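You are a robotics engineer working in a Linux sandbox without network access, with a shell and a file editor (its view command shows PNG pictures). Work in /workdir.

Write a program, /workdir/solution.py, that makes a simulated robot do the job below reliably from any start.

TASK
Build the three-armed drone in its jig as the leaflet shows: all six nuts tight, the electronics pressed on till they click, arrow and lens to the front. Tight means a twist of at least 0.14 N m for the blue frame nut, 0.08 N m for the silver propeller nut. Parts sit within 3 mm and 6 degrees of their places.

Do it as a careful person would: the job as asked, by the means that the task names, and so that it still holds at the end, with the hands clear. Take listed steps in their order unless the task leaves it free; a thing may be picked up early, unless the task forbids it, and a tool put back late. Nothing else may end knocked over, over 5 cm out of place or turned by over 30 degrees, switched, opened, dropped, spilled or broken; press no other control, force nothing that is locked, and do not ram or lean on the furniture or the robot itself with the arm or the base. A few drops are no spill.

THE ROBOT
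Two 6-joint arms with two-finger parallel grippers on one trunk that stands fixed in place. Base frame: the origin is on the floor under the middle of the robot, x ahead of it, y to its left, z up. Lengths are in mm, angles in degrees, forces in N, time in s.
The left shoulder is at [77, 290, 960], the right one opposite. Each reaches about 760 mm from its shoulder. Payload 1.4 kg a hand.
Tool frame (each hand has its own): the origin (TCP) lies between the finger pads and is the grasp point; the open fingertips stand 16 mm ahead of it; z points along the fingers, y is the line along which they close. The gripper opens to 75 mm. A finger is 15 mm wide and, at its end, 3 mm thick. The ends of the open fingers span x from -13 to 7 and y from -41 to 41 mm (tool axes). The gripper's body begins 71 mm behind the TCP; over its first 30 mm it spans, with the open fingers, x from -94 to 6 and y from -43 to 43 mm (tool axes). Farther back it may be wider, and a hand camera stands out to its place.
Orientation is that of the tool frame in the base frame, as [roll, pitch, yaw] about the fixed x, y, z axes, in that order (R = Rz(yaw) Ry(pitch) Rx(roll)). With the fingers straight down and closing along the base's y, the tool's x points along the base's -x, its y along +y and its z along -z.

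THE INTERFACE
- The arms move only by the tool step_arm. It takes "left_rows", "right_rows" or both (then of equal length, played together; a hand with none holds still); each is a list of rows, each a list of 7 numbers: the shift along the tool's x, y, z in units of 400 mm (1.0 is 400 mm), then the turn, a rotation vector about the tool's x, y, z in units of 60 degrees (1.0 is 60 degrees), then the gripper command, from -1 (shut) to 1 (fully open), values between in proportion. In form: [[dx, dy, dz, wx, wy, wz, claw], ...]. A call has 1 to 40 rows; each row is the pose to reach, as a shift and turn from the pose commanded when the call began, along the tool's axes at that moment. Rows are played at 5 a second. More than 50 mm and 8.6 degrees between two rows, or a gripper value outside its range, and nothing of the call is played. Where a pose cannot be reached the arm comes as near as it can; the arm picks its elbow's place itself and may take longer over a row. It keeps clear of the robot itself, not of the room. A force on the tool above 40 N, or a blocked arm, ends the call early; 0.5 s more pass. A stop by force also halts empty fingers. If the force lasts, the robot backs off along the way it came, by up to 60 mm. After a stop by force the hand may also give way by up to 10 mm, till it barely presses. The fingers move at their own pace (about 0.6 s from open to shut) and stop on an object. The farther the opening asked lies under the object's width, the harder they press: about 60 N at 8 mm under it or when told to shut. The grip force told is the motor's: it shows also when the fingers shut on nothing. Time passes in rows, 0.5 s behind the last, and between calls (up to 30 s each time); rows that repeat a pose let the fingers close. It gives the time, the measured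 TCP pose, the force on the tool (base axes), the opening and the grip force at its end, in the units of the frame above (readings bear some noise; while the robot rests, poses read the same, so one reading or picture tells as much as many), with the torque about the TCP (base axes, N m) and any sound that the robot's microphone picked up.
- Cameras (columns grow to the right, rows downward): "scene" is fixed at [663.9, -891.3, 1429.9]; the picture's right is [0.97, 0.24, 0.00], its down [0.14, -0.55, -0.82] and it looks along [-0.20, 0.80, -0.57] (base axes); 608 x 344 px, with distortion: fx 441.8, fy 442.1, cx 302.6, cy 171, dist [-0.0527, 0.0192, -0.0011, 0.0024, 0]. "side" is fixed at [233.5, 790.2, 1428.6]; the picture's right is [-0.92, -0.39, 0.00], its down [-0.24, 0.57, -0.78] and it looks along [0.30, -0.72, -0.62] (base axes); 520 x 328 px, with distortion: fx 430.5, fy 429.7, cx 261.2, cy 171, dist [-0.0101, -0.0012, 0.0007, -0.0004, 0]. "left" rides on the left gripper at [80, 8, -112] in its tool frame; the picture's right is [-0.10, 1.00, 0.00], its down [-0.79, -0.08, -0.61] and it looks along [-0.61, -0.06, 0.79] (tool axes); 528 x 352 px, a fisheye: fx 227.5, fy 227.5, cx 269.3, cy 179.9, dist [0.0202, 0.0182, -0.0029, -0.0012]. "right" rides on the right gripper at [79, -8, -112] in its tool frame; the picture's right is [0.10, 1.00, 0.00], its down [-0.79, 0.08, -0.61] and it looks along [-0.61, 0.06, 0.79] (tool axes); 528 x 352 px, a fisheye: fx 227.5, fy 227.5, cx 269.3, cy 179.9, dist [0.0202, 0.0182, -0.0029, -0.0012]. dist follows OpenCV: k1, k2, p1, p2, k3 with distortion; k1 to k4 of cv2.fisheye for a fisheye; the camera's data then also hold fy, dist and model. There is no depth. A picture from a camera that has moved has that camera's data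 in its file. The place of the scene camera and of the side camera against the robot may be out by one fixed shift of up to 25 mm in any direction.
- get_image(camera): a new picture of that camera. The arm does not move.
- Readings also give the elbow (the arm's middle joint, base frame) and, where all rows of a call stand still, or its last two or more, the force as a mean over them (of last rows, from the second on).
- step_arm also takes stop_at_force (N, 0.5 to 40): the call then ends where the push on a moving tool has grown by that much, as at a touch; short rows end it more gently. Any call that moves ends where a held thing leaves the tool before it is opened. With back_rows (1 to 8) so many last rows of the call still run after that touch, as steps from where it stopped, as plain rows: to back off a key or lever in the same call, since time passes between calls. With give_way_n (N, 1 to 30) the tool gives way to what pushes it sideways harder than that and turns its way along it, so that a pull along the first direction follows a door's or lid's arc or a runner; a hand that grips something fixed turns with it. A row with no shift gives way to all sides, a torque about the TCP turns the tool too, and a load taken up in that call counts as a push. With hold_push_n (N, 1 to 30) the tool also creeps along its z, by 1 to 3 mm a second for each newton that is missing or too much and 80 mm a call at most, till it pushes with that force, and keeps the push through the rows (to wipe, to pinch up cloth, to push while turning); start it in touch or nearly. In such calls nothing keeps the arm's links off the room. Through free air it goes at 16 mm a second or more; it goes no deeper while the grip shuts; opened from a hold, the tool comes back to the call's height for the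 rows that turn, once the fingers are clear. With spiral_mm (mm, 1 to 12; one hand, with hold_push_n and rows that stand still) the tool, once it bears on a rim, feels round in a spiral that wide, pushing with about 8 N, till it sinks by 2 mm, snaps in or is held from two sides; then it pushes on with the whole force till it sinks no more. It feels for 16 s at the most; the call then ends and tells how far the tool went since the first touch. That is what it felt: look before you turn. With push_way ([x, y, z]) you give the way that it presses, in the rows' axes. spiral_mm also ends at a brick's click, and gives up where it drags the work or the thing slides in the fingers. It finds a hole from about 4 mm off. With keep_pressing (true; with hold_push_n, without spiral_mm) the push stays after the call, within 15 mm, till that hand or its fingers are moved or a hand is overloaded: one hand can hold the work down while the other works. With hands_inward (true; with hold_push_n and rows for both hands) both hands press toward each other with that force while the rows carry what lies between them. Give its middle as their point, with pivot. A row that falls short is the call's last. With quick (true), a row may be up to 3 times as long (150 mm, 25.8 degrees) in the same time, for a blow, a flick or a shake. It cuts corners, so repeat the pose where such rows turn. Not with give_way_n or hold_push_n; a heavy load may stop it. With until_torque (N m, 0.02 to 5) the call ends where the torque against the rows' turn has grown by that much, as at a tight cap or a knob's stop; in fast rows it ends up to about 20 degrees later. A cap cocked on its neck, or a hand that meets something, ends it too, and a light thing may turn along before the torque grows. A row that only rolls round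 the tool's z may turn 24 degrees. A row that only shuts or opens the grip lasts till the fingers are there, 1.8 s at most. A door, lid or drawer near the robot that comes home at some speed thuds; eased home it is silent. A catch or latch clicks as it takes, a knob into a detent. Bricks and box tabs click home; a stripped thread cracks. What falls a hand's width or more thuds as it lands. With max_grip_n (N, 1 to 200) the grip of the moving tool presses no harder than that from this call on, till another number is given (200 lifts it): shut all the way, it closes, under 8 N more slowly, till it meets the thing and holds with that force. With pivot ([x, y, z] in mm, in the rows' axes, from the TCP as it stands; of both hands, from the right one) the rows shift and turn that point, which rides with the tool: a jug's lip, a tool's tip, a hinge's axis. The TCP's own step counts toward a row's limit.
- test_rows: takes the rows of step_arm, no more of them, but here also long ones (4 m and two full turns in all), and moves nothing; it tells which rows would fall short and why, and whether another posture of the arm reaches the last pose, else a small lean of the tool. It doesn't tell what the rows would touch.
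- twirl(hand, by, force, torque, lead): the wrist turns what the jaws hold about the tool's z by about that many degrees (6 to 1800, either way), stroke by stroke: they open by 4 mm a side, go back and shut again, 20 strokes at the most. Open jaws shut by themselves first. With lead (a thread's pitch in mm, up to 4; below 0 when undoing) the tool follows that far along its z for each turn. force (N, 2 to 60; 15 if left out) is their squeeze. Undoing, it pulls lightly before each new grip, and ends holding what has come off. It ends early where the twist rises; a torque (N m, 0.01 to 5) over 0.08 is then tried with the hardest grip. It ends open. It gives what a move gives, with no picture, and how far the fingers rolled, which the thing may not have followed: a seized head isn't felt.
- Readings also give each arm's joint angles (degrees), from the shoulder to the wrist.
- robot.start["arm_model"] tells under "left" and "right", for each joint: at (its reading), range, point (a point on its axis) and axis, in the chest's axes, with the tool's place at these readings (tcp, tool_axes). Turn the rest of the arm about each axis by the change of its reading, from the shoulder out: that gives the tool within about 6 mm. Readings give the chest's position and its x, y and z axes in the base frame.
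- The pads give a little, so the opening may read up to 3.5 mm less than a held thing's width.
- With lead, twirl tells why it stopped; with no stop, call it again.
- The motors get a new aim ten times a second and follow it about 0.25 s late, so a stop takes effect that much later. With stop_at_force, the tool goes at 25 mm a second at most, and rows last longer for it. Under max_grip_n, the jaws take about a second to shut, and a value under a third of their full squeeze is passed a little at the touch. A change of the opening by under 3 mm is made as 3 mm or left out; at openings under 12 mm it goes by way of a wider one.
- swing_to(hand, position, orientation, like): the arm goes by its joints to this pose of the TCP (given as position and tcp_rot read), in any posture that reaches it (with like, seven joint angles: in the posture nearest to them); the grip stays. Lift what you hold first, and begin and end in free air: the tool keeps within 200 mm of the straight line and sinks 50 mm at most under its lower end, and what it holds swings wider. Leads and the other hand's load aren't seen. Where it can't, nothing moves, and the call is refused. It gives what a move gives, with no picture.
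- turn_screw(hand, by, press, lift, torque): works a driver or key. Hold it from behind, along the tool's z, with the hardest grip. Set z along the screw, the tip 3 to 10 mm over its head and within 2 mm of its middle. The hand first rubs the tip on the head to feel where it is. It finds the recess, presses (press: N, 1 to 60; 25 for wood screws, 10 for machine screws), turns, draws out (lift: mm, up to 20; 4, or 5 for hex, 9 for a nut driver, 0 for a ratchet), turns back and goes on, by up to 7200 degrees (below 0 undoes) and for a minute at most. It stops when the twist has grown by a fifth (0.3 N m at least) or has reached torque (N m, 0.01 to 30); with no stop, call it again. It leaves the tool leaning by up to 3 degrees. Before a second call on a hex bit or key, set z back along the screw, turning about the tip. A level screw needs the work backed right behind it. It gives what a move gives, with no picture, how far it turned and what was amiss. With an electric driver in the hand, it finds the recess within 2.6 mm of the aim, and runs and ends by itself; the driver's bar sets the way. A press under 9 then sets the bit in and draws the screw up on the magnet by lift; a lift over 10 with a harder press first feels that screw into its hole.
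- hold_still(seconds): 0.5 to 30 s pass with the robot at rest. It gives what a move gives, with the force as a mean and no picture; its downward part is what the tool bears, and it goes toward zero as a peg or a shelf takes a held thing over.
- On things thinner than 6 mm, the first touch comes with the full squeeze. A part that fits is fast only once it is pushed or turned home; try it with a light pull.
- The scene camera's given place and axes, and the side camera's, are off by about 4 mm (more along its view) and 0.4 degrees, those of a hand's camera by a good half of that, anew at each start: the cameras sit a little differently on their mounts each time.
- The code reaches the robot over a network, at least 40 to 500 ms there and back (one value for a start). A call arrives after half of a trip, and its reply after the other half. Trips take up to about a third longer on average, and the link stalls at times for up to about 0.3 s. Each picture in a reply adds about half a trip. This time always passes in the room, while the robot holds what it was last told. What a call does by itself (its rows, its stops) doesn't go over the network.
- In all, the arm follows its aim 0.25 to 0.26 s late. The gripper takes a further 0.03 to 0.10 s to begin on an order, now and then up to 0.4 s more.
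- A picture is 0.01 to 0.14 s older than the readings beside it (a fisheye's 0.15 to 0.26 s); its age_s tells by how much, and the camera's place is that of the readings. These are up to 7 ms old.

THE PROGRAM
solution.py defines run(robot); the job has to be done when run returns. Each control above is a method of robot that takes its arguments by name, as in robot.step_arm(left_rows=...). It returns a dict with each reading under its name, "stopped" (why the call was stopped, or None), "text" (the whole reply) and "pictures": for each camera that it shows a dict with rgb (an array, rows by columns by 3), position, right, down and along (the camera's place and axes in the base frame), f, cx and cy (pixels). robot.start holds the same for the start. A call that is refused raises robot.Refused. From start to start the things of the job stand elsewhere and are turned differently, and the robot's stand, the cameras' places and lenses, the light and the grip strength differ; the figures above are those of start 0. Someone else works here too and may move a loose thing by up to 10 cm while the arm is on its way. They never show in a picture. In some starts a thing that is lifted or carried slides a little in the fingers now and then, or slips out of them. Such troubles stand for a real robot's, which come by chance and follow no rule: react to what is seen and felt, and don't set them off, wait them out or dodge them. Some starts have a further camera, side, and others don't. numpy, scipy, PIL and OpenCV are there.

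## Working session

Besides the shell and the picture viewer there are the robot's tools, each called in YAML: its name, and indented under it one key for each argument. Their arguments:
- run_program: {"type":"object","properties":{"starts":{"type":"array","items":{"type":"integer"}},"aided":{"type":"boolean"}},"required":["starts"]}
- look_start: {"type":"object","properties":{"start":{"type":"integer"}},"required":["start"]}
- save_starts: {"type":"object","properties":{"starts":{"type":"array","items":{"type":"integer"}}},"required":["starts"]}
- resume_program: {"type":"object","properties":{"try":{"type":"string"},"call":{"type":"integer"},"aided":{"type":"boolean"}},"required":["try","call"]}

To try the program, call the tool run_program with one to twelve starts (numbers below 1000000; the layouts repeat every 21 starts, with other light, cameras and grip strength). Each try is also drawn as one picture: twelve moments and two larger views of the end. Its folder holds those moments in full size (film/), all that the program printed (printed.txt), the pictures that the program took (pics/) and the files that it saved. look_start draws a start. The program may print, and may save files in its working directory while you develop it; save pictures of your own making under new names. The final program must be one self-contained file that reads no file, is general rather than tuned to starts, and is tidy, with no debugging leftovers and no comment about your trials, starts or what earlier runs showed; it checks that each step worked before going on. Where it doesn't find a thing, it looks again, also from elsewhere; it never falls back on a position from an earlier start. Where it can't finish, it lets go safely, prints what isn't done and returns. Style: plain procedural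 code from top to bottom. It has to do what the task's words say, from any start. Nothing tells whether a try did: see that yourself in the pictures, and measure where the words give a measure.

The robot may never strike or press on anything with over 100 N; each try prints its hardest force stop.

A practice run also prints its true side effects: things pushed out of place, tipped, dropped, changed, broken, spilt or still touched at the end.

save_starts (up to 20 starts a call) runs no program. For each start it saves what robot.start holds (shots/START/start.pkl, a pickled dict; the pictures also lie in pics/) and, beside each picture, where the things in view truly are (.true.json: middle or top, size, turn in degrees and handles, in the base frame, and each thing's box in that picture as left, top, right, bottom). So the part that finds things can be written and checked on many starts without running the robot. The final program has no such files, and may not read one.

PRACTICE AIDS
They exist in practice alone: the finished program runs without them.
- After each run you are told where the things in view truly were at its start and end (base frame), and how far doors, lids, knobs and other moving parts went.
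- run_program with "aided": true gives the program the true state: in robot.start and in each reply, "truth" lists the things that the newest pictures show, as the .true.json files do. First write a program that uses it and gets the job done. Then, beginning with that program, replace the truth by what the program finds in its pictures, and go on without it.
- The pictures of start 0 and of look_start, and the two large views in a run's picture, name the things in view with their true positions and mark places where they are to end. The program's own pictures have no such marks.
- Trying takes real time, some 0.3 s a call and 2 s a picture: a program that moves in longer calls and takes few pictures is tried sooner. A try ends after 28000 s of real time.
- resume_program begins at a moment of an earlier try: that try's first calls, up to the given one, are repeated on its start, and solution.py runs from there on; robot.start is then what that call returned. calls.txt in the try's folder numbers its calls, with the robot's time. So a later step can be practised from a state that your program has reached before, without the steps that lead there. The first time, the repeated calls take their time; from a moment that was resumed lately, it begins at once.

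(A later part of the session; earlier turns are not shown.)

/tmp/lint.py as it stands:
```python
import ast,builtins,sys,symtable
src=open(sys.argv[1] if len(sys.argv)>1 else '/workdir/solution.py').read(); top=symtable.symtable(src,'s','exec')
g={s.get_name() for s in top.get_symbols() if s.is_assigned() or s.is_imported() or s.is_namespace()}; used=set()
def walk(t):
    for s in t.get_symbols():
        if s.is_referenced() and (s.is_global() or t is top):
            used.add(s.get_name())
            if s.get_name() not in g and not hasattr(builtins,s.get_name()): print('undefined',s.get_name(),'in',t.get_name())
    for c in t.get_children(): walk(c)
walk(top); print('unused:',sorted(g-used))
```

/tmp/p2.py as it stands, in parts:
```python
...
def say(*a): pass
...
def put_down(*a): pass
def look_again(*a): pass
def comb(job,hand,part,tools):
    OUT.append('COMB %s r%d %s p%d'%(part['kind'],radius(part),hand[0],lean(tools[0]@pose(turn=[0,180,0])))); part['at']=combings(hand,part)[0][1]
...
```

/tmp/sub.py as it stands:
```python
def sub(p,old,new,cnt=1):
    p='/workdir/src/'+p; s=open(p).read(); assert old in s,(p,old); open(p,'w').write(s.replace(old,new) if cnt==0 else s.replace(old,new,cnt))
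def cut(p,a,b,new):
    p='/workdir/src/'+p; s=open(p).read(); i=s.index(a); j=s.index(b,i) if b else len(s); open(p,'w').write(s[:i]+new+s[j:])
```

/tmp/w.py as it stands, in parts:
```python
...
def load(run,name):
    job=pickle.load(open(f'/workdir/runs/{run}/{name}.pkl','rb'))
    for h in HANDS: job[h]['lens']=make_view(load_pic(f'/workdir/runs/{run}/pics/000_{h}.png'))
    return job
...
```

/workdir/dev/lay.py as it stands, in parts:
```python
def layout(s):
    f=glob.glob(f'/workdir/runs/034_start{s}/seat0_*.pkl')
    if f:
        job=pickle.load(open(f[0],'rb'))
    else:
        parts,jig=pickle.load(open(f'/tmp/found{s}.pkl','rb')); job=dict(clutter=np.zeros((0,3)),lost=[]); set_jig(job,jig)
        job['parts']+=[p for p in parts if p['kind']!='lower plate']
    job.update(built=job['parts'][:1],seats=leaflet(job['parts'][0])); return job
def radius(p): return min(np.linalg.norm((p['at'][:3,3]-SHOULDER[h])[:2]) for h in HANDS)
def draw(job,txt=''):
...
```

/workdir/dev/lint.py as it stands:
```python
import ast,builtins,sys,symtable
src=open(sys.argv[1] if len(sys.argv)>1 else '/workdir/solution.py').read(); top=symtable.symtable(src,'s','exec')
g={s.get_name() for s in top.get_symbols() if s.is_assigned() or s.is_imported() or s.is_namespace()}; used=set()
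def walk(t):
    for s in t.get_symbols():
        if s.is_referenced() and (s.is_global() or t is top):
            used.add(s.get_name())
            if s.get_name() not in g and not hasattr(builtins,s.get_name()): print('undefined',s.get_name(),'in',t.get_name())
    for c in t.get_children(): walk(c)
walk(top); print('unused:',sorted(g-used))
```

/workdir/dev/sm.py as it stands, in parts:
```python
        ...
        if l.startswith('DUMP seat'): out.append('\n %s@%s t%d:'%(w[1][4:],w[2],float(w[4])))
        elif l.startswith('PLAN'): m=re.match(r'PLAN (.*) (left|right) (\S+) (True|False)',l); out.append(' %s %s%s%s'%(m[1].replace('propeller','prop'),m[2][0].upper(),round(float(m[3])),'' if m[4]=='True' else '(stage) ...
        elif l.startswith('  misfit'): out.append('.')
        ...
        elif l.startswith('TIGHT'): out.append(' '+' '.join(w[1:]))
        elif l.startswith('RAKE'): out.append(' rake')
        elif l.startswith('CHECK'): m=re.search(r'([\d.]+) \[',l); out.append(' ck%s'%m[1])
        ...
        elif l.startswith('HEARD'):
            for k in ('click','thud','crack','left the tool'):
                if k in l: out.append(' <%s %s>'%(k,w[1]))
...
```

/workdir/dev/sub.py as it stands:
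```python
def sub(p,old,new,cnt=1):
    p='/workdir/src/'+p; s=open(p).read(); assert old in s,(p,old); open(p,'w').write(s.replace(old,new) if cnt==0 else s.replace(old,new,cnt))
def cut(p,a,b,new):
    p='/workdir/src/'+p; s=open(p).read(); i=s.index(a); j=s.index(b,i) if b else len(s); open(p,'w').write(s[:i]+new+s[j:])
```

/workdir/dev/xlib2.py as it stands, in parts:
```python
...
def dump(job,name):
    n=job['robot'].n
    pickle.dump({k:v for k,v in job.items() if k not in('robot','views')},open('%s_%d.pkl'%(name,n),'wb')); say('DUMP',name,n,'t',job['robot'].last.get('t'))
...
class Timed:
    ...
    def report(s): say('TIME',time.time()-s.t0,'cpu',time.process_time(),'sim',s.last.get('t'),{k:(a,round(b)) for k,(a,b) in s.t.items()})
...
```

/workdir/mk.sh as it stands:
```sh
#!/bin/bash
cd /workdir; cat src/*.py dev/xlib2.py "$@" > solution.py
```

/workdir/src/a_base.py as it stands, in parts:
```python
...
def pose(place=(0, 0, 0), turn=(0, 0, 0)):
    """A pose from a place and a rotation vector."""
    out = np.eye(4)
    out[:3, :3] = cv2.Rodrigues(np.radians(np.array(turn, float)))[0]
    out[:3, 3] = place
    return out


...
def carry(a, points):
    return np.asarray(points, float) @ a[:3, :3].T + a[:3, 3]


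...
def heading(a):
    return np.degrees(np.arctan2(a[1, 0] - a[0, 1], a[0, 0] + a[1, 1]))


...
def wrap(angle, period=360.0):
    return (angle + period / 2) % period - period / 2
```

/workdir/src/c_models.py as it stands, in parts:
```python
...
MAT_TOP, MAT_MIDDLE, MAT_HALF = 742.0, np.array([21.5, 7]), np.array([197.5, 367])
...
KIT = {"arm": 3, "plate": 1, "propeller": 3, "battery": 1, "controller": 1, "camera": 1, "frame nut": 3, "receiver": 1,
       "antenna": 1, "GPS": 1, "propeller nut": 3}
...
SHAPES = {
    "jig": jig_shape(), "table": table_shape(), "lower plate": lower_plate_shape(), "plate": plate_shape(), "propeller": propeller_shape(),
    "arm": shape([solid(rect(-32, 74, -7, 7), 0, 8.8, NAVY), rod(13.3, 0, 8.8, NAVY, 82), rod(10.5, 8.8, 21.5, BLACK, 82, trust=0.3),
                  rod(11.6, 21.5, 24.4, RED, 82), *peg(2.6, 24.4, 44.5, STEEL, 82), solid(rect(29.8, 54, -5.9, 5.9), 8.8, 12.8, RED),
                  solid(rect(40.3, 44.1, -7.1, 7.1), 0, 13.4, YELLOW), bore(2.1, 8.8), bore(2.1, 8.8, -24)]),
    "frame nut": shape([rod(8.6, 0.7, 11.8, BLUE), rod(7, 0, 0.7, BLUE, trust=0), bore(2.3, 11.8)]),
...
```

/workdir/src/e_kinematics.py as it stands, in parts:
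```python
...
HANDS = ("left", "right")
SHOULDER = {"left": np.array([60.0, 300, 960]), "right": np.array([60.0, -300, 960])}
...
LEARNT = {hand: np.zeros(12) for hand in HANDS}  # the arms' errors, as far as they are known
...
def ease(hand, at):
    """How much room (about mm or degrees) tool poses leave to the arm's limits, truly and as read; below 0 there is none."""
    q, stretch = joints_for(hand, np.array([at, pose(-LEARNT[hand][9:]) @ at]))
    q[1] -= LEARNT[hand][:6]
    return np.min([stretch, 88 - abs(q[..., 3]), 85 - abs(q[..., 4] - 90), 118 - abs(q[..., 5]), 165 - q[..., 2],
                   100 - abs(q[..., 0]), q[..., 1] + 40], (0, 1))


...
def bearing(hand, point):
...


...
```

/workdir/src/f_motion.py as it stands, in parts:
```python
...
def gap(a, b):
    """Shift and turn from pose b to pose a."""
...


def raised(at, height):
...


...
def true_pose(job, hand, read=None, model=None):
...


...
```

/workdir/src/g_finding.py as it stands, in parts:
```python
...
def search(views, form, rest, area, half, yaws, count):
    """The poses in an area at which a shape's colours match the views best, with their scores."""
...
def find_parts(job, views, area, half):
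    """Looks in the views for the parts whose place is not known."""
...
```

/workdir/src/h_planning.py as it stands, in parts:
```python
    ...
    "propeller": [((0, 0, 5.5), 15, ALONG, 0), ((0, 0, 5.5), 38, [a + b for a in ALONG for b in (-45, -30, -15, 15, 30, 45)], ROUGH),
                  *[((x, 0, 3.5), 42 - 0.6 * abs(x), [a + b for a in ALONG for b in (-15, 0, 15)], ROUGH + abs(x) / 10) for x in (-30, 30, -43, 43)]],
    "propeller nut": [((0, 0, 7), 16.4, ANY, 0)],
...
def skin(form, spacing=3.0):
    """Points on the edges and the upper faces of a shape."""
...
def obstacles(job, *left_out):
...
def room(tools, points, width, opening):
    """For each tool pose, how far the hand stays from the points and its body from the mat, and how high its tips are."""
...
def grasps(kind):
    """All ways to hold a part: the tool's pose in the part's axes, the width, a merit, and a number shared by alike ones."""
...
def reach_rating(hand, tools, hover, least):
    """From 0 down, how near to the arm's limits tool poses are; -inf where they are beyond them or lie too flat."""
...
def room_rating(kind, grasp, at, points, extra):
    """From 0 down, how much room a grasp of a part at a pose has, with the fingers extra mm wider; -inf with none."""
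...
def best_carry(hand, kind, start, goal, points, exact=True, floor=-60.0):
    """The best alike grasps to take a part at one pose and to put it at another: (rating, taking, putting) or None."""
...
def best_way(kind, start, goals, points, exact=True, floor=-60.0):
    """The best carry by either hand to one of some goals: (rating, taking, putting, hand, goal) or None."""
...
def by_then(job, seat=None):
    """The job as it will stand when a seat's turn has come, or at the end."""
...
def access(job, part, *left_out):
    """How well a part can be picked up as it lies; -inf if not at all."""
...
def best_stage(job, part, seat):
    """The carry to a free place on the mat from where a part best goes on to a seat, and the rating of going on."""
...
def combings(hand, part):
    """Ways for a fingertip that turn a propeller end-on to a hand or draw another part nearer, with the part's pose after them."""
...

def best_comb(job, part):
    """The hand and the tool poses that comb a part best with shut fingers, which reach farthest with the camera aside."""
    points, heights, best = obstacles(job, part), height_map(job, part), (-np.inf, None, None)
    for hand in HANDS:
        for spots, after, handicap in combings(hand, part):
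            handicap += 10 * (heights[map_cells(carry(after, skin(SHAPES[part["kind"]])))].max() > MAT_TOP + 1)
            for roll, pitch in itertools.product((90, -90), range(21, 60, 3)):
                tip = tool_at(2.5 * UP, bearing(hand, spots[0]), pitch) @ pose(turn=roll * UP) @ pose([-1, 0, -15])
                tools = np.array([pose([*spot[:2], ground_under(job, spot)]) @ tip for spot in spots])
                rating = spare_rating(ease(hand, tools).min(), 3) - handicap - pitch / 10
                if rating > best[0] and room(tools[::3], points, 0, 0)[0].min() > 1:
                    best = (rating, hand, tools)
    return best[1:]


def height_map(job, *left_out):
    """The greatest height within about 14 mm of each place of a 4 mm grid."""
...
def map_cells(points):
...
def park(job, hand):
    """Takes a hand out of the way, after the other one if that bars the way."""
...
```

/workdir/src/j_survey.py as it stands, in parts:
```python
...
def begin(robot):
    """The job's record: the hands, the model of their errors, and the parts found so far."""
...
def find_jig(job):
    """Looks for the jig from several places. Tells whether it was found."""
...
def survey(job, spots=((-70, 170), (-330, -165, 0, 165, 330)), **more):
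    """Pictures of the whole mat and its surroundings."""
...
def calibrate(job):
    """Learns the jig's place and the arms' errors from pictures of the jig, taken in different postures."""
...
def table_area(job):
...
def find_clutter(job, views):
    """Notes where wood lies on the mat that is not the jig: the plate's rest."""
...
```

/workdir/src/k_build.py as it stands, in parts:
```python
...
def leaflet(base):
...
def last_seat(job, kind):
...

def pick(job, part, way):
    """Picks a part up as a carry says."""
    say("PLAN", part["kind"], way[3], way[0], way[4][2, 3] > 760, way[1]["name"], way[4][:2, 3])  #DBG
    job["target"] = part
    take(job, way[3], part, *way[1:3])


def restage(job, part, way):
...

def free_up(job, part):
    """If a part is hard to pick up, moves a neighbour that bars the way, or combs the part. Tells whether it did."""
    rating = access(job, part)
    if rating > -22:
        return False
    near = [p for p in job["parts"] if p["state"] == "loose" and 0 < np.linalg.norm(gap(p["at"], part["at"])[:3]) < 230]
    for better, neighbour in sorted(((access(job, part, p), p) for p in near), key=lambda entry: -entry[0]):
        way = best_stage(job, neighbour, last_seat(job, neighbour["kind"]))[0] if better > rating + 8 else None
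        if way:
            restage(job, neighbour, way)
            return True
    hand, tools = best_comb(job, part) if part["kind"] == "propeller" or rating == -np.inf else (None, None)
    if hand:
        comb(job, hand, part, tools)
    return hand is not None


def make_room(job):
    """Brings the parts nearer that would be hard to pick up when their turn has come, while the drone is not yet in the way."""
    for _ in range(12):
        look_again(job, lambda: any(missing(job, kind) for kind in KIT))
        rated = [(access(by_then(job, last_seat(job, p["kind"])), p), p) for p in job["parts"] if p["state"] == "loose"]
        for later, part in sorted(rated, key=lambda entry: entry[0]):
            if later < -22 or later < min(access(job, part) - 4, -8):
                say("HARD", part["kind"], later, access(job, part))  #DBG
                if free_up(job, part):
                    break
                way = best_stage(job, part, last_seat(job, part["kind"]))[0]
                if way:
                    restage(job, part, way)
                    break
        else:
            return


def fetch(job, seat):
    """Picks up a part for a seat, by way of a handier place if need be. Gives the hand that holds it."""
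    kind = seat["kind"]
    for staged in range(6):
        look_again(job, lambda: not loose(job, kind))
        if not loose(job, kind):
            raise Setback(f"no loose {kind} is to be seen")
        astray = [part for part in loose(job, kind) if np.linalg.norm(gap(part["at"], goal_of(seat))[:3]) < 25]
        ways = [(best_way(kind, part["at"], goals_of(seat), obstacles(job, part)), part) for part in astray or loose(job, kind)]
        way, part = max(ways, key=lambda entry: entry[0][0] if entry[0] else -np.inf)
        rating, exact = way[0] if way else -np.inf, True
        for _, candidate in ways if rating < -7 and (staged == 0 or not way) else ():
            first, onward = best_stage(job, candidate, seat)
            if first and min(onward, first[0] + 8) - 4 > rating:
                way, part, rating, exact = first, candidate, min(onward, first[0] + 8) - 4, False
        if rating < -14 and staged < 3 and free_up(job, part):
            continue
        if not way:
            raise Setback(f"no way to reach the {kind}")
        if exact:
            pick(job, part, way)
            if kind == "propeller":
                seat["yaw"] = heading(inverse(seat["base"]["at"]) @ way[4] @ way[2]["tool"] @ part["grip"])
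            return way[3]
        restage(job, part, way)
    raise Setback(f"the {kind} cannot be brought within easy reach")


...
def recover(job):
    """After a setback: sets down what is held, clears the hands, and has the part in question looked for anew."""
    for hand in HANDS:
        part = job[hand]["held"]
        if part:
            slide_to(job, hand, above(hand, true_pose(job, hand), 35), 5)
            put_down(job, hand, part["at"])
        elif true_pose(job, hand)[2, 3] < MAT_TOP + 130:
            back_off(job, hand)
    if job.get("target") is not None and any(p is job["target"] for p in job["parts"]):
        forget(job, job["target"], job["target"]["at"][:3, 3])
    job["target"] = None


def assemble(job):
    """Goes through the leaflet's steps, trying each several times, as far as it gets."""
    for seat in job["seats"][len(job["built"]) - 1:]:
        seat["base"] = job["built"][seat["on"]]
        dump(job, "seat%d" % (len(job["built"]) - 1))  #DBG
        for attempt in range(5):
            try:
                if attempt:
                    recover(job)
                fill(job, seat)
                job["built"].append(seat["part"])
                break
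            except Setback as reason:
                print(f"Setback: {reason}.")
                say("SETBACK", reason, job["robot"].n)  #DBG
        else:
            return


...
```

```bash
cd /workdir && cat > /tmp/p4.py <<'E'
exec(open('/workdir/dev/ld.py').read()); exec(open('/workdir/dev/lay.py').read())
ims=[]
for s in (5,17,18,9):
    job=layout(s); ims.append(draw(job,str(s)))
    for p in job['parts']:
        if p['kind']=='propeller' and radius(p)>660:
            pts=obstacles(job,p)
            for h in HANDS:
                r=np.linalg.norm((p['at'][:3,3]-SHOULDER[h])[:2])
                if r>790: continue
                for nm,at in (('now',p['at']),('endon',pose(p['at'][:3,3],[0,0,bearing(h,p['at'][:3,3])]))):
                    b=best_carry(h,'propeller',at,at,pts,False,-100)
                    print(s,h,int(r),int(wrap(heading(p['at'])-bearing(h,p['at'][:3,3]),180)),nm,p['at'][:3,3].round(),None if b is None else (round(b[0],1),b[1]['name'],round(b[1]['merit'],1),reach_rating(h,at@b[1]['tool'],0,3).round(1),round(room_rating('propeller',b[1],at,pts,12),1),reach_rating(h,at@b[1]['tool'],25,3).round(1)))
cv2.imwrite('/tmp/far.png',np.vstack([np.hstack(ims[:2]),np.hstack(ims[2:])])[...,::-1])
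E
python /tmp/p4.py | cut -c1-300; sed -n 1,95p src/c_models.py | grep -n -A12 'def propeller\|"propeller":' | head -40
```

```text
5 left 715 -2 now [698. -23. 742.] None
5 left 715 -2 endon [698. -23. 742.] None
5 right 695 -52 now [698. -23. 742.] (np.float64(-26.4), (1, 45, 52, 2.5), -14.6, np.float64(-5.2), np.float64(-0.6), np.float64(-5.2))
5 right 695 -52 endon [698. -23. 742.] (np.float64(-30.7), (1, 165, 52, 2.5), -14.6, np.float64(-6.8), np.float64(-1.2), np.float64(-6.8))
17 right 698 -15 now [ 736. -125.  742.] (np.float64(-26.8), (1, 15, 52, 2.5), -14.6, np.float64(-4.5), np.float64(-1.6), np.float64(-4.5))
17 right 698 -15 endon [ 736. -125.  742.] (np.float64(-16.8), (0, 0, 52, 2.5), -4.6, np.float64(-4.9), np.float64(-1.2), np.float64(-4.9))
17 left 754 -83 now [748. -10. 742.] None
17 left 754 -83 endon [748. -10. 742.] None
17 right 746 49 now [748. -10. 742.] None
17 right 746 49 endon [748. -10. 742.] None
18 left 740 -23 now [799. 249. 742.] None
18 left 740 -23 endon [799. 249. 742.] None
18 left 677 55 now [705.  94. 742.] (np.float64(-18.8), (1, 135, 48, 4), -12.7, np.float64(-3.0), np.float64(0.0), np.float64(-3.1))
18 left 677 55 endon [705.  94. 742.] (np.float64(-8.0), (0, 0, 50, 4), -2.9, np.float64(-1.2), np.float64(-1.3), np.float64(-1.2))
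18 right 755 6 now [705.  94. 742.] None
18 right 755 6 endon [705.  94. 742.] None
9 left 690 -78 now [691.  20. 742.] None
9 left 690 -78 endon [691.  20. 742.] None
9 right 707 50 now [691.  20. 742.] None
9 right 707 50 endon [691.  20. 742.] None
7:SYMMETRY = {"frame nut": 24, "battery": 2, "receiver": 2, "antenna": 24, "GPS": 24, "propeller": 2, "propeller nut": 24}
8:KIT = {"arm": 3, "plate": 1, "propeller": 3, "battery": 1, "controller": 1, "camera": 1, "frame nut": 3, "receiver": 1,
9-       "antenna": 1, "GPS": 1, "propeller nut": 3}
10-STUDS = [(0, 44), (0, -44), (64, 0)]
11-PINS = [(0, 20), (0, -20), (40, 0)]
12-POCKETS = {"camera": (-76, 6, 8, 9.5), "battery": (-42, 0, 14, 27), "controller": (2, 0, 17, 17),
13-           "receiver": (38, 15, 7, 9)}
14-
15-
16-def chamfered(x0, x1, y, c):
17-    return np.array([[x0 + c, -y], [x1 - c, -y], [x1, c - y], [x1, y - c], [x1 - c, y], [x0 + c, y], [x0, y - c], [x0, c - y]])
18-
19-
20-def peg(radius, z0, z1, colour, x=0.0, y=0.0, trust=0.5):
--
63:def propeller_shape():
64-    half = np.array([[5, 4.7], [15, 7.3], [27, 7.6], [40, 6.1], [47, 4.1], [50.5, 1]])
65-    blade = np.r_[half * [1, -1], half[::-1]]
66-    return shape([rod(7, 0, 8, ORANGE), bore(2, 8)] + [
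67-        solid(blade, -0.4, 0.4, ORANGE, at=pose(turn=[0, 0, a]) @ pose([0, 0, 3.5], [17, 0, 0])) for a in (0, 180)])
68-
69-
70-SHAPES = {
71:    "jig": jig_shape(), "table": table_shape(), "lower plate": lower_plate_shape(), "plate": plate_shape(), "propeller": propeller_shape(),
72-    "arm": shape([solid(rect(-32, 74, -7, 7), 0, 8.8, NAVY), rod(13.3, 0, 8.8, NAVY, 82), rod(10.5, 8.8, 21.5, BLACK, 82, trust=0.3),
73-                  rod(11.6, 21.5, 24.4, RED, 82), *peg(2.6, 24.4, 44.5, STEEL, 82), solid(rect(29.8, 54, -5.9, 5.9), 8.8, 12.8, RED),
74-                  solid(rect(40.3, 44.1, -7.1, 7.1), 0, 13.4, YELLOW), bore(2.1, 8.8), bore(2.1, 8.8, -24)]),
75-    "frame nut": shape([rod(8.6, 0.7, 11.8, BLUE), rod(7, 0, 0.7, BLUE, trust=0), bore(2.3, 11.8)]),
76-    "propeller nut": shape([rod(8.1, 0, 11, (132, 127, 116)), rod(8.1, 11, 16, SILVER, top=5.5),
77-                            rod(5.5, 16, 19, SILVER, top=1.5)], faint=True),
78-    "controller": shape([solid(chamfered(-17, 17, 17, 1.5), 0, 14, WHITE), solid(rect(-0.5, 11.3, -3.6, 3.6), 13, 14.1, RED),
79-                         solid(np.array([[-12.7, 0], [-0.5, -10.4], [-0.5, 10.4]]), 13, 14.1, RED)]),
80-    "battery": shape([solid(chamfered(-13.8, 13.8, 26.6, 1), 0, 17.5, YELLOW)]),
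81-    "camera": shape([solid(rect(-8, 8, -9.3, 9.3), 0, 20.8, RED), rod(5.5, 8, 17.3, (35, 35, 35), at=pose([0, 0, 13.8], [0, -90, 0]))]),
82-    "receiver": shape([solid(rect(-6.8, 6.8, -8.8, 8.8), 0, 14, GREEN)]),
83-    "antenna": shape([rod(5.7, 0, 8, BRASS), rod(1.8, 8, 36.5, BLACK), rod(7.3, 36.5, 48, PURPLE), rod(7.3, 48, 51, PURPLE, top=4, trust=0.3)]),
```

View /tmp/far.png

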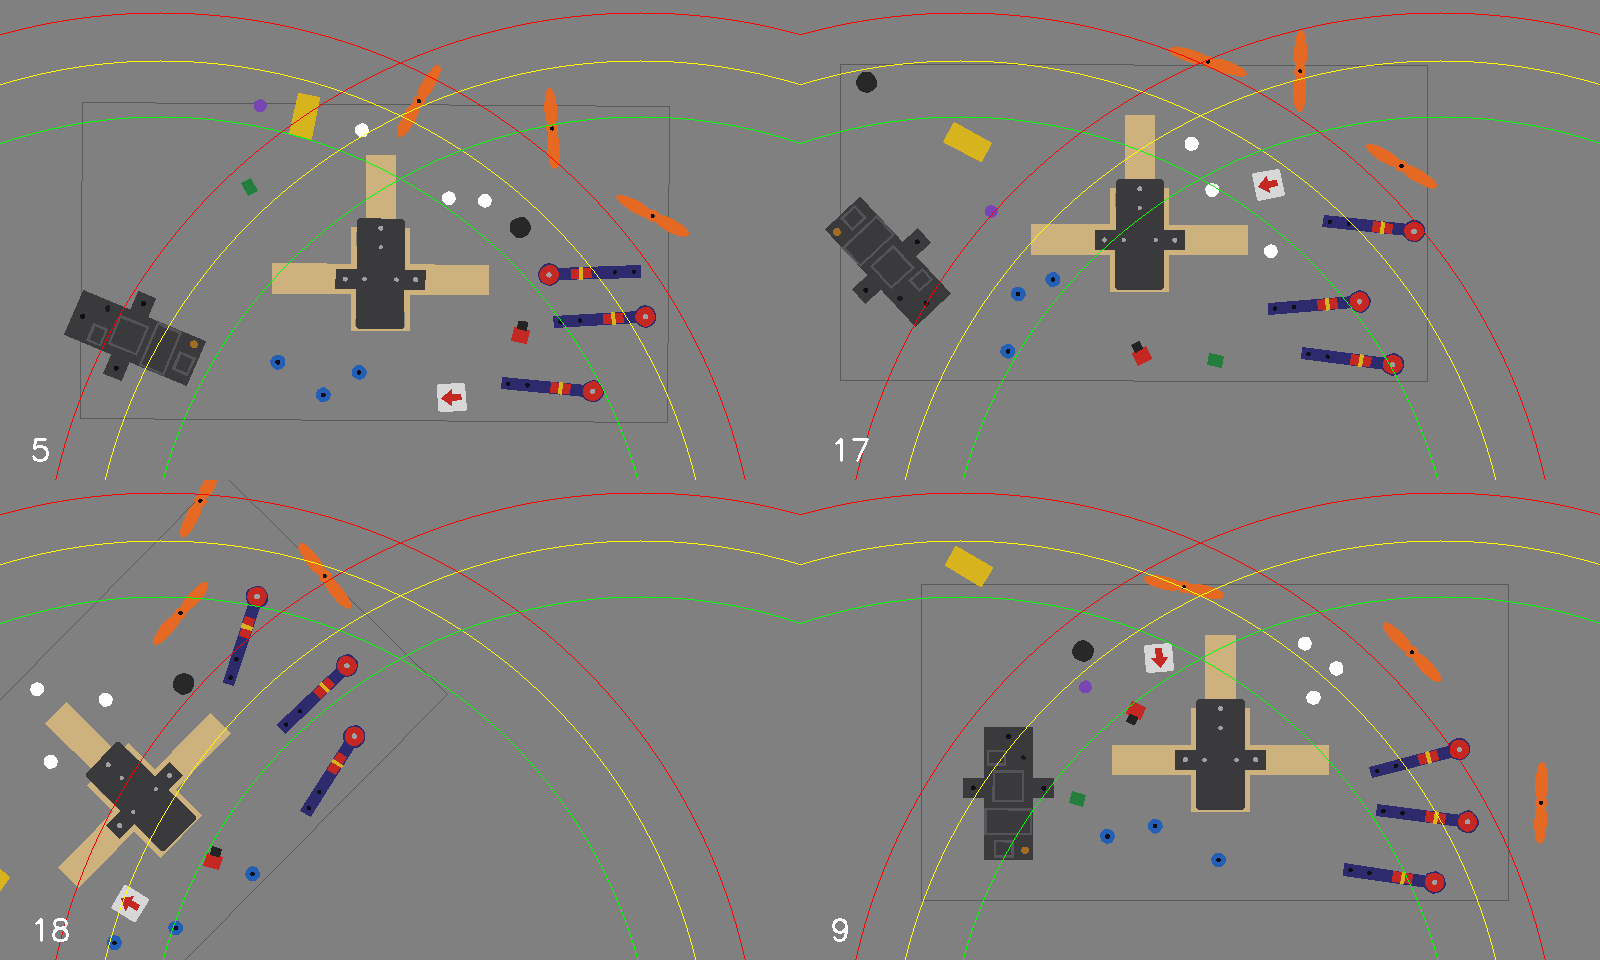

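```bash
cd /workdir && python - <<'E'
exec(open('dev/sub.py').read())
sub('h_planning.py','((x, 0, 3.5), 42 - 0.6','((x, 0, 4), 42 - 0.6')
sub('h_planning.py','''def best_comb(job, part):
    """The hand and the tool poses that comb a part best with shut fingers, which reach farthest with the camera aside."""
    points, heights, best = obstacles(job, part), height_map(job, part), (-np.inf, None, None)
    for hand in HANDS:
        for spots, after, handicap in combings(hand, part):
            handicap += 10 * (heights[map_cells(carry(after, skin(SHAPES[part["kind"]])))].max() > MAT_TOP + 1)
''','''def best_comb(job, part, least):
    """The hand and the tool poses that comb a part best with shut fingers, which reach farthest with the camera aside."""
    points, heights, best = obstacles(job, part), height_map(job, part), (-np.inf, None, None)
    for hand in HANDS:
        for spots, after, handicap in combings(hand, part):
            then = access(job, dict(part, at=after), part)
            if then < least:
                continue
            handicap += min(-then, 60) / 2 + 10 * (heights[map_cells(carry(after, skin(SHAPES[part["kind"]])))].max() > MAT_TOP + 1)
''')
sub('k_build.py','best_comb(job, part) if','best_comb(job, part, rating + 6) if')
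E
./mk.sh; python /tmp/p4.py | cut -c1-200 | sed 's/np.float64//g'
```

```text
5 left 715 -2 now [698. -23. 742.] ((-28.4), (3, 165, 52, 2.5), -17.6, (-3.7), (-1.7), (-3.7))
5 left 715 -2 endon [698. -23. 742.] ((-27.0), (2, 165, 50, 2.5), -17.4, (-4.8), (0.0), (-4.8))
5 right 695 -52 now [698. -23. 742.] ((-26.4), (1, 45, 52, 2.5), -14.6, (-5.2), (-0.6), (-5.2))
5 right 695 -52 endon [698. -23. 742.] ((-17.4), (2, 0, 50, 2.5), -17.4, (0.0), (0.0), (0.0))
17 right 698 -15 now [ 736. -125.  742.] ((-17.7), (2, 15, 50, 2.5), -17.4, (0.0), (-0.1), (0.0))
17 right 698 -15 endon [ 736. -125.  742.] ((-16.8), (0, 0, 52, 2.5), -4.6, (-4.9), (-1.2), (-4.9))
17 left 754 -83 now [748. -10. 742.] None
17 left 754 -83 endon [748. -10. 742.] None
17 right 746 49 now [748. -10. 742.] None
17 right 746 49 endon [748. -10. 742.] None
18 left 740 -23 now [799. 249. 742.] ((-50.6), (5, 15, 54, 2.5), -19.2, (-4.9), (-10.9), (-4.9))
18 left 740 -23 endon [799. 249. 742.] ((-33.3), (4, 0, 52, 2.5), -18.9, (-4.9), (-2.3), (-4.9))
18 left 677 55 now [705.  94. 742.] ((-18.8), (1, 135, 48, 4), -12.7, (-3.0), (0.0), (-3.1))
18 left 677 55 endon [705.  94. 742.] ((-8.0), (0, 0, 50, 4), -2.9, (-1.2), (-1.3), (-1.2))
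18 right 755 6 now [705.  94. 742.] None
18 right 755 6 endon [705.  94. 742.] None
9 left 690 -78 now [691.  20. 742.] None
9 left 690 -78 endon [691.  20. 742.] ((-18.7), (4, 0, 43, 2.5), -17.9, (-0.3), (0.0), (-0.5))
9 right 707 50 now [691.  20. 742.] None
9 right 707 50 endon [691.  20. 742.] ((-23.9), (2, 15, 50, 2.5), -17.4, (-2.2), (-1.0), (-2.2))
```

```bash
cd /workdir && cat > /tmp/p5.py <<'E'
exec(open('/workdir/dev/ld.py').read()); exec(open('/workdir/dev/lay.py').read())
job=layout(17); h='right'
p=max([p for p in job['parts'] if p['kind']=='propeller'],key=radius)
at=pose(p['at'][:3,3],[0,0,bearing(h,p['at'][:3,3])])
for nm,pts in (('all',obstacles(job,p)),('jig',obstacles(dict(job,parts=job['parts'][:1])))):
  for g in grasps('propeller'):
    if g['name'][0]>=4 and g['name'][1]==0 and g['name'][3]==2.5 and g['name'][2]>=50 and reach_rating(h,at@g['tool'],0,-30)>-100:
        t=at@g['tool']
        print(nm,g['name'],ease(h,t).round(1),ease(h,raised(t,25)).round(1),room(t[None],pts,g['width'],g['width']+12),room_rating('propeller',g,at,pts,12))
E
python /tmp/p5.py | cut -c1-200 | sed 's/np.float64//g'; grep -n "range" start0/*.json 2>/dev/null | head -3; python - <<'E'
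import pickle,glob
f=glob.glob('/workdir/shots/*/start.pkl')[0]
s=pickle.load(open(f,'rb'))
print([(j['at'],j['range']) for j in s['arm_model']['right']['joints']] if 'joints' in s['arm_model']['right'] else s['arm_model']['right'])
E
```

```text
all (4, 0, 50, 2.5) -3.4 -3.3 (array([0.98]), array([-0.39])) -8.571098723904324
all (4, 0, 52, 2.5) 3.3 3.7 (array([-3.96]), array([-0.35])) -inf
all (4, 0, 54, 2.5) 9.6 10.3 (array([-3.7]), array([-0.3])) -inf
all (4, 0, 56, 2.5) 15.7 16.7 (array([-3.66]), array([-1.55])) -inf
all (4, 0, 58, 2.5) 21.4 22.7 (array([-4.68]), array([-7.36])) -inf
jig (4, 0, 50, 2.5) -3.4 -3.3 (array([6.45]), array([-0.39])) 0.0
jig (4, 0, 52, 2.5) 3.3 3.7 (array([3.96]), array([-0.35])) -2.217753398238652
jig (4, 0, 54, 2.5) 9.6 10.3 (array([1.14]), array([-0.3])) -8.013434997095676
jig (4, 0, 56, 2.5) 15.7 16.7 (array([-1.77]), array([-1.55])) -inf
jig (4, 0, 58, 2.5) 21.4 22.7 (array([-4.68]), array([-7.36])) -inf
{'at': [-38.3, 4.07, 0.0, 100.67, 74.85, 90.52, -38.22], 'range': [[-148.0, 173.0], [-88.0, 118.0], [0.0, 0.0], [2.0, 175.0], [-88.0, 88.0], [2.0, 178.0], [-118.0, 118.0]], 'point': [[60.0, -300.0, -40.9], [75.7, -312.4, 0.0], [75.7, -312.4, 0.0], [90.4, -324.0, 263.3], [288.3, -480.3, 259.0], [319.7, -505.1, 185.3], [288.7, -481.1, 149.7]], 'axis': [[0.0, 0.0, 1.0], [0.6198, 0.7848, 0.0], [0.0, 0.0, 0.0], [0.6198, 0.7848, 0.0], [0.6198, 0.7848, 0.0], [-0.7848, 0.6197, -0.0072], [0.0001, -0.0116, -0.9999]], 'slides': [False, False, False, False, False, False, False], 'tcp': [244.8, -482.5, 18.7], 'tool_axes': [[-1.0, 0.0013, -0.0001], [0.0013, 0.9999, -0.0116], [0.0001, -0.0116, -0.9999]]}
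```

```bash
cd /workdir && python - <<'E'
exec(open('dev/sub.py').read())
cut('k_build.py','def free_up(job, part):','def fetch(job, seat):','''def free_up(job, part):
    """If a part is hard to pick up, moves a neighbour that bars the way, or combs the part. Tells whether it did."""
    kind, at, rating = part["kind"], part["at"], access(job, part)
    if rating > -22:
        return False
    near = [p for p in job["parts"] if p["state"] == "loose" and 0 < np.linalg.norm(gap(p["at"], at)[:3]) < 230]
    alone = best_way(kind, at, [at], obstacles(job, part, *near), False)
    if alone and alone[0] > rating + 8:
        neighbour = min(near, key=lambda p: room_rating(kind, alone[1], at, carry(p["at"], skin(SHAPES[p["kind"]])), 12))
        way = best_stage(job, neighbour, last_seat(job, neighbour["kind"]))[0]
        if way:
            restage(job, neighbour, way)
            return True
    hand, tools = best_comb(job, part, rating + 6) if kind == "propeller" or rating == -np.inf else (None, None)
    if hand:
        comb(job, hand, part, tools)
    return hand is not None


def bring_nearer(job):
    """Deals with one part that would be hard to pick up when its turn has come. Tells whether there was one."""
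    rated = [(access(by_then(job, last_seat(job, p["kind"])), p), p) for p in job["parts"] if p["state"] == "loose"]
    for later, part in sorted(rated, key=lambda entry: entry[0]):
        if later < -22 or later < min(access(job, part) - 4, -8):
            say("HARD", part["kind"], later, access(job, part), part["at"][:2, 3])  #DBG
            if free_up(job, part):
                return True
            way = best_stage(job, part, last_seat(job, part["kind"]))[0]
            if way:
                restage(job, part, way)
                return True
    return False


def make_room(job):
    """Finds all parts, and brings the awkward ones nearer while the drone is not yet in the way."""
    wanted = sum(KIT.values())
    for _ in range(16):
        try:
            recover(job)
            look_again(job, lambda: len(job["parts"]) - 1 < wanted)
            wanted = len(job["parts"]) - 1
            if not bring_nearer(job):
                return
        except Setback as reason:
            print(f"Setback: {reason}.")
            say("SETBACK", reason, job["robot"].n)  #DBG


''')
sub('k_build.py','''    assemble(job)
    left''','''    make_room(job)
    assemble(job)
    left''')
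sub('k_build.py','''    pick(job, part, way)
    put_down(job, *way[3:])
''','''    pick(job, part, way)
    put_down(job, *way[3:])
    job["target"] = None
''')
sub('k_build.py','''        elif true_pose(job, hand)[2, 3] < MAT_TOP + 130:''','''        elif true_pose(job, hand)[2, 3] < MAT_TOP + 100:''')
s=open('/tmp/p2.py').read()
s=s.replace("def look_again(*a): pass","def look_again(*a): pass\ndef recover(*a): pass")
open('/tmp/p2.py','w').write(s)
E
./mk.sh && (timeout 550 python /tmp/p2.py 0 5 17 9 2>&1 | cut -c1-600 > /tmp/o1.txt & timeout 550 python /tmp/p2.py 0 18 11 4 2>&1 | cut -c1-600 > /tmp/o2.txt; wait; cat /tmp/o1.txt /tmp/o2.txt); cat dev/x25.py | head -40
```

```text
5 18 COMB propeller r695 r p48; prop nut r652 l -1 k0 p50 ->(415,99); || 8 s; camera r376 r 5 k0 p10 ->(359,76); prop r695 r -18 k3 p50 ->(375,119)
17 30 COMB propeller r746 r p54; prop nut r599 r 1 k0 p34 ->(444,150); prop nut r652 l -3 k0 p48 ->(404,110); prop nut r498 r 3 k0 p10 ->(404,30); controller r575 r 3 k0 p28 ->(384,150); prop r746 r -40 k4 p52 ->(443,-8); || 18 s; arm r422 r 4 k1 p0 ->(469,-116); arm r498 r 3 k0 p10 ->(450,-78); plate r440 l -2 k1 p31 ->(399,-139); prop r698 r -16 k0 p52 ->(463,211)
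9 10 COMB propeller r690 l p45; || 3 s; controller r597 l -6 k0 p31; prop r690 l -9 k0 p52 ->(414,148)
18 30 prop nut r434 l 5 k0 p0 ->(412,414); prop nut r526 l 3 k0 p0 ->(454,513); COMB propeller r740 l p51; prop r740 l -28 k5 p52 ->(471,132); camera r295 l 5 k0 p10 ->(426,224); || 18 s; arm r424 l 3 k0 p0 ->(279,488); plate r219 l 2 k0 p0 ->(346,617); controller r238 l 5 k0 p0 ->(383,498); prop r677 l -14 k1 p50 ->(412,469)
11 22 antenna r641 l 1 k0 p43 ->(353,-50); battery r690 l -18 k4 p52 ->(392,149); prop nut r499 r 3 k0 p10 ->(413,49); || 12 s; plate r435 l 1 k1 p0 ->(573,259); prop r617 r -11 k1 p37 ->(353,-130)
4 22 GPS r681 r -2 k0 p52 ->(394,-1); receiver r708 l -26 k2 p54 ->(353,-120); prop nut r565 r 1 k0 p28 ->(393,38); controller r617 l 1 k0 p40 ->(393,-161); || 13 s; camera r423 r 5 k0 p0 ->(317,-84); prop r679 r -8 k0 p52
def run(robot):
    robot = Timed(robot); job = begin(robot)
    assert find_jig(job); calibrate(job)
    stand = merged([(SHAPES["jig"], np.eye(4)), (SHAPES["lower plate"], np.eye(4))])
    h='left'; park(job,'right'); say(job['model'][OWN[h]])
    def at_margin(m,pitch):
        b=bearing(h,job['jig'][:3,3]); best=None
        for r in np.arange(380,760,0.25):
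            t=tool_at(SHOULDER[h]+[r*np.cos(np.radians(b)),r*np.sin(np.radians(b)),-95],b,pitch)
            if min(joints_for(h,t)[1],joints_for(h,command_for(job,h,t))[1])<m: return t
    def look(tag):
        for k in range(2):
            v=snap(job,h)
            at,share=fit([v],stand,slide(v,stand,job['jig'],36),[12,12,12,5,5,5],reaches=(8,6,4,3,2,1.5),pivot=v['tool'][:3,3],prior=job['jig'])
            t=job['jig']@inverse(at)@v['tool']
            say(tag,k,'share',share,'gap',gap(t,v['tool']),'margins true %.1f read %.1f aim %.1f'%tuple(joints_for(h,x)[1] for x in (t,job[h]['read'],job[h]['aim'])),'lag',gap(job[h]['read'],job[h]['aim'])[:3])
    travel(job,h,at_margin(30,0),75); look('start')
    for m in (20,14,10,7,5,3,2,1,0.3):
        slide_to(job,h,at_margin(m,0),3,1); look('m%.1f'%m)
    slide_to(job,h,at_margin(30,0),3,1); look('back')
    for m in (12,8,5,3):
        travel(job,h,at_margin(150,0) if 0 else home_of(h)); travel(job,h,at_margin(m,0)); look('fast%d'%m)
```

```bash
cd /workdir && cat > dev/x26.py <<'E'
def radius(p): return min(np.linalg.norm((p['at'][:3,3]-SHOULDER[h])[:2]) for h in HANDS)
def run(robot):
    robot = Timed(robot); job = begin(robot)
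    assert find_jig(job)
    views = calibrate(job) + survey(job)
    find_parts(job, views, *table_area(job)); find_clutter(job, views)
    job.update(built=job["parts"][:1], seats=leaflet(job["parts"][0]))
    say('SHIFT',LEARNT['left'][9:],LEARNT['right'][9:]); dump(job,'seat0')
    make_room(job); dump(job,'seat0')
    for k in range(3):
        far=[p for p in job['parts'] if p['state']=='loose' and radius(p)>660]
        if not far: break
        try:
            p=far[0]; say('FAR',p['kind'],radius(p))
            if not free_up(job,p):
                way=best_stage(job,p,last_seat(job,p['kind']))[0]
                if not way: say('SETBACK no way',job['robot'].n); break
                restage(job,p,way)
            look_again(job,lambda:False)
        except Setback as e:
            say('SETBACK',e,job['robot'].n); recover(job); look_again(job,lambda:False)
    dump(job,'end')
    for h in HANDS: park(job,h)
    robot.report()
E
python - <<'E'
s=open('/workdir/dev/sm.py').read()
s=s.replace("elif l.startswith('RAKE'): out.append(' rake')","elif l.startswith('COMB'): out.append(' COMB')\n        elif l.startswith('HARD'): out.append(' hard')\n        elif l.startswith('TOP PRESS'): out.append(' TOP')")
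s=s.replace("'' if m[4]=='True' else '(stage)'))","'' if m[4]=='True' else '(stage)')+('' if float(m[3])>-8 else '{%s}'%re.search(r'\\((.*)\\)',l)[1].replace(' ','')))")
s=s.replace("for k in ('click','thud'","for k in ('snap','pop','blocked','thud'")
open('/workdir/dev/sm.py','w').write(s)
E
./mk.sh dev/x26.py; python dev/lint.py | head
```

```text
unused: ['go_on', 'json', 'of', 'resume', 'run', 'take_up', 'tr', 'truth_parts']
```

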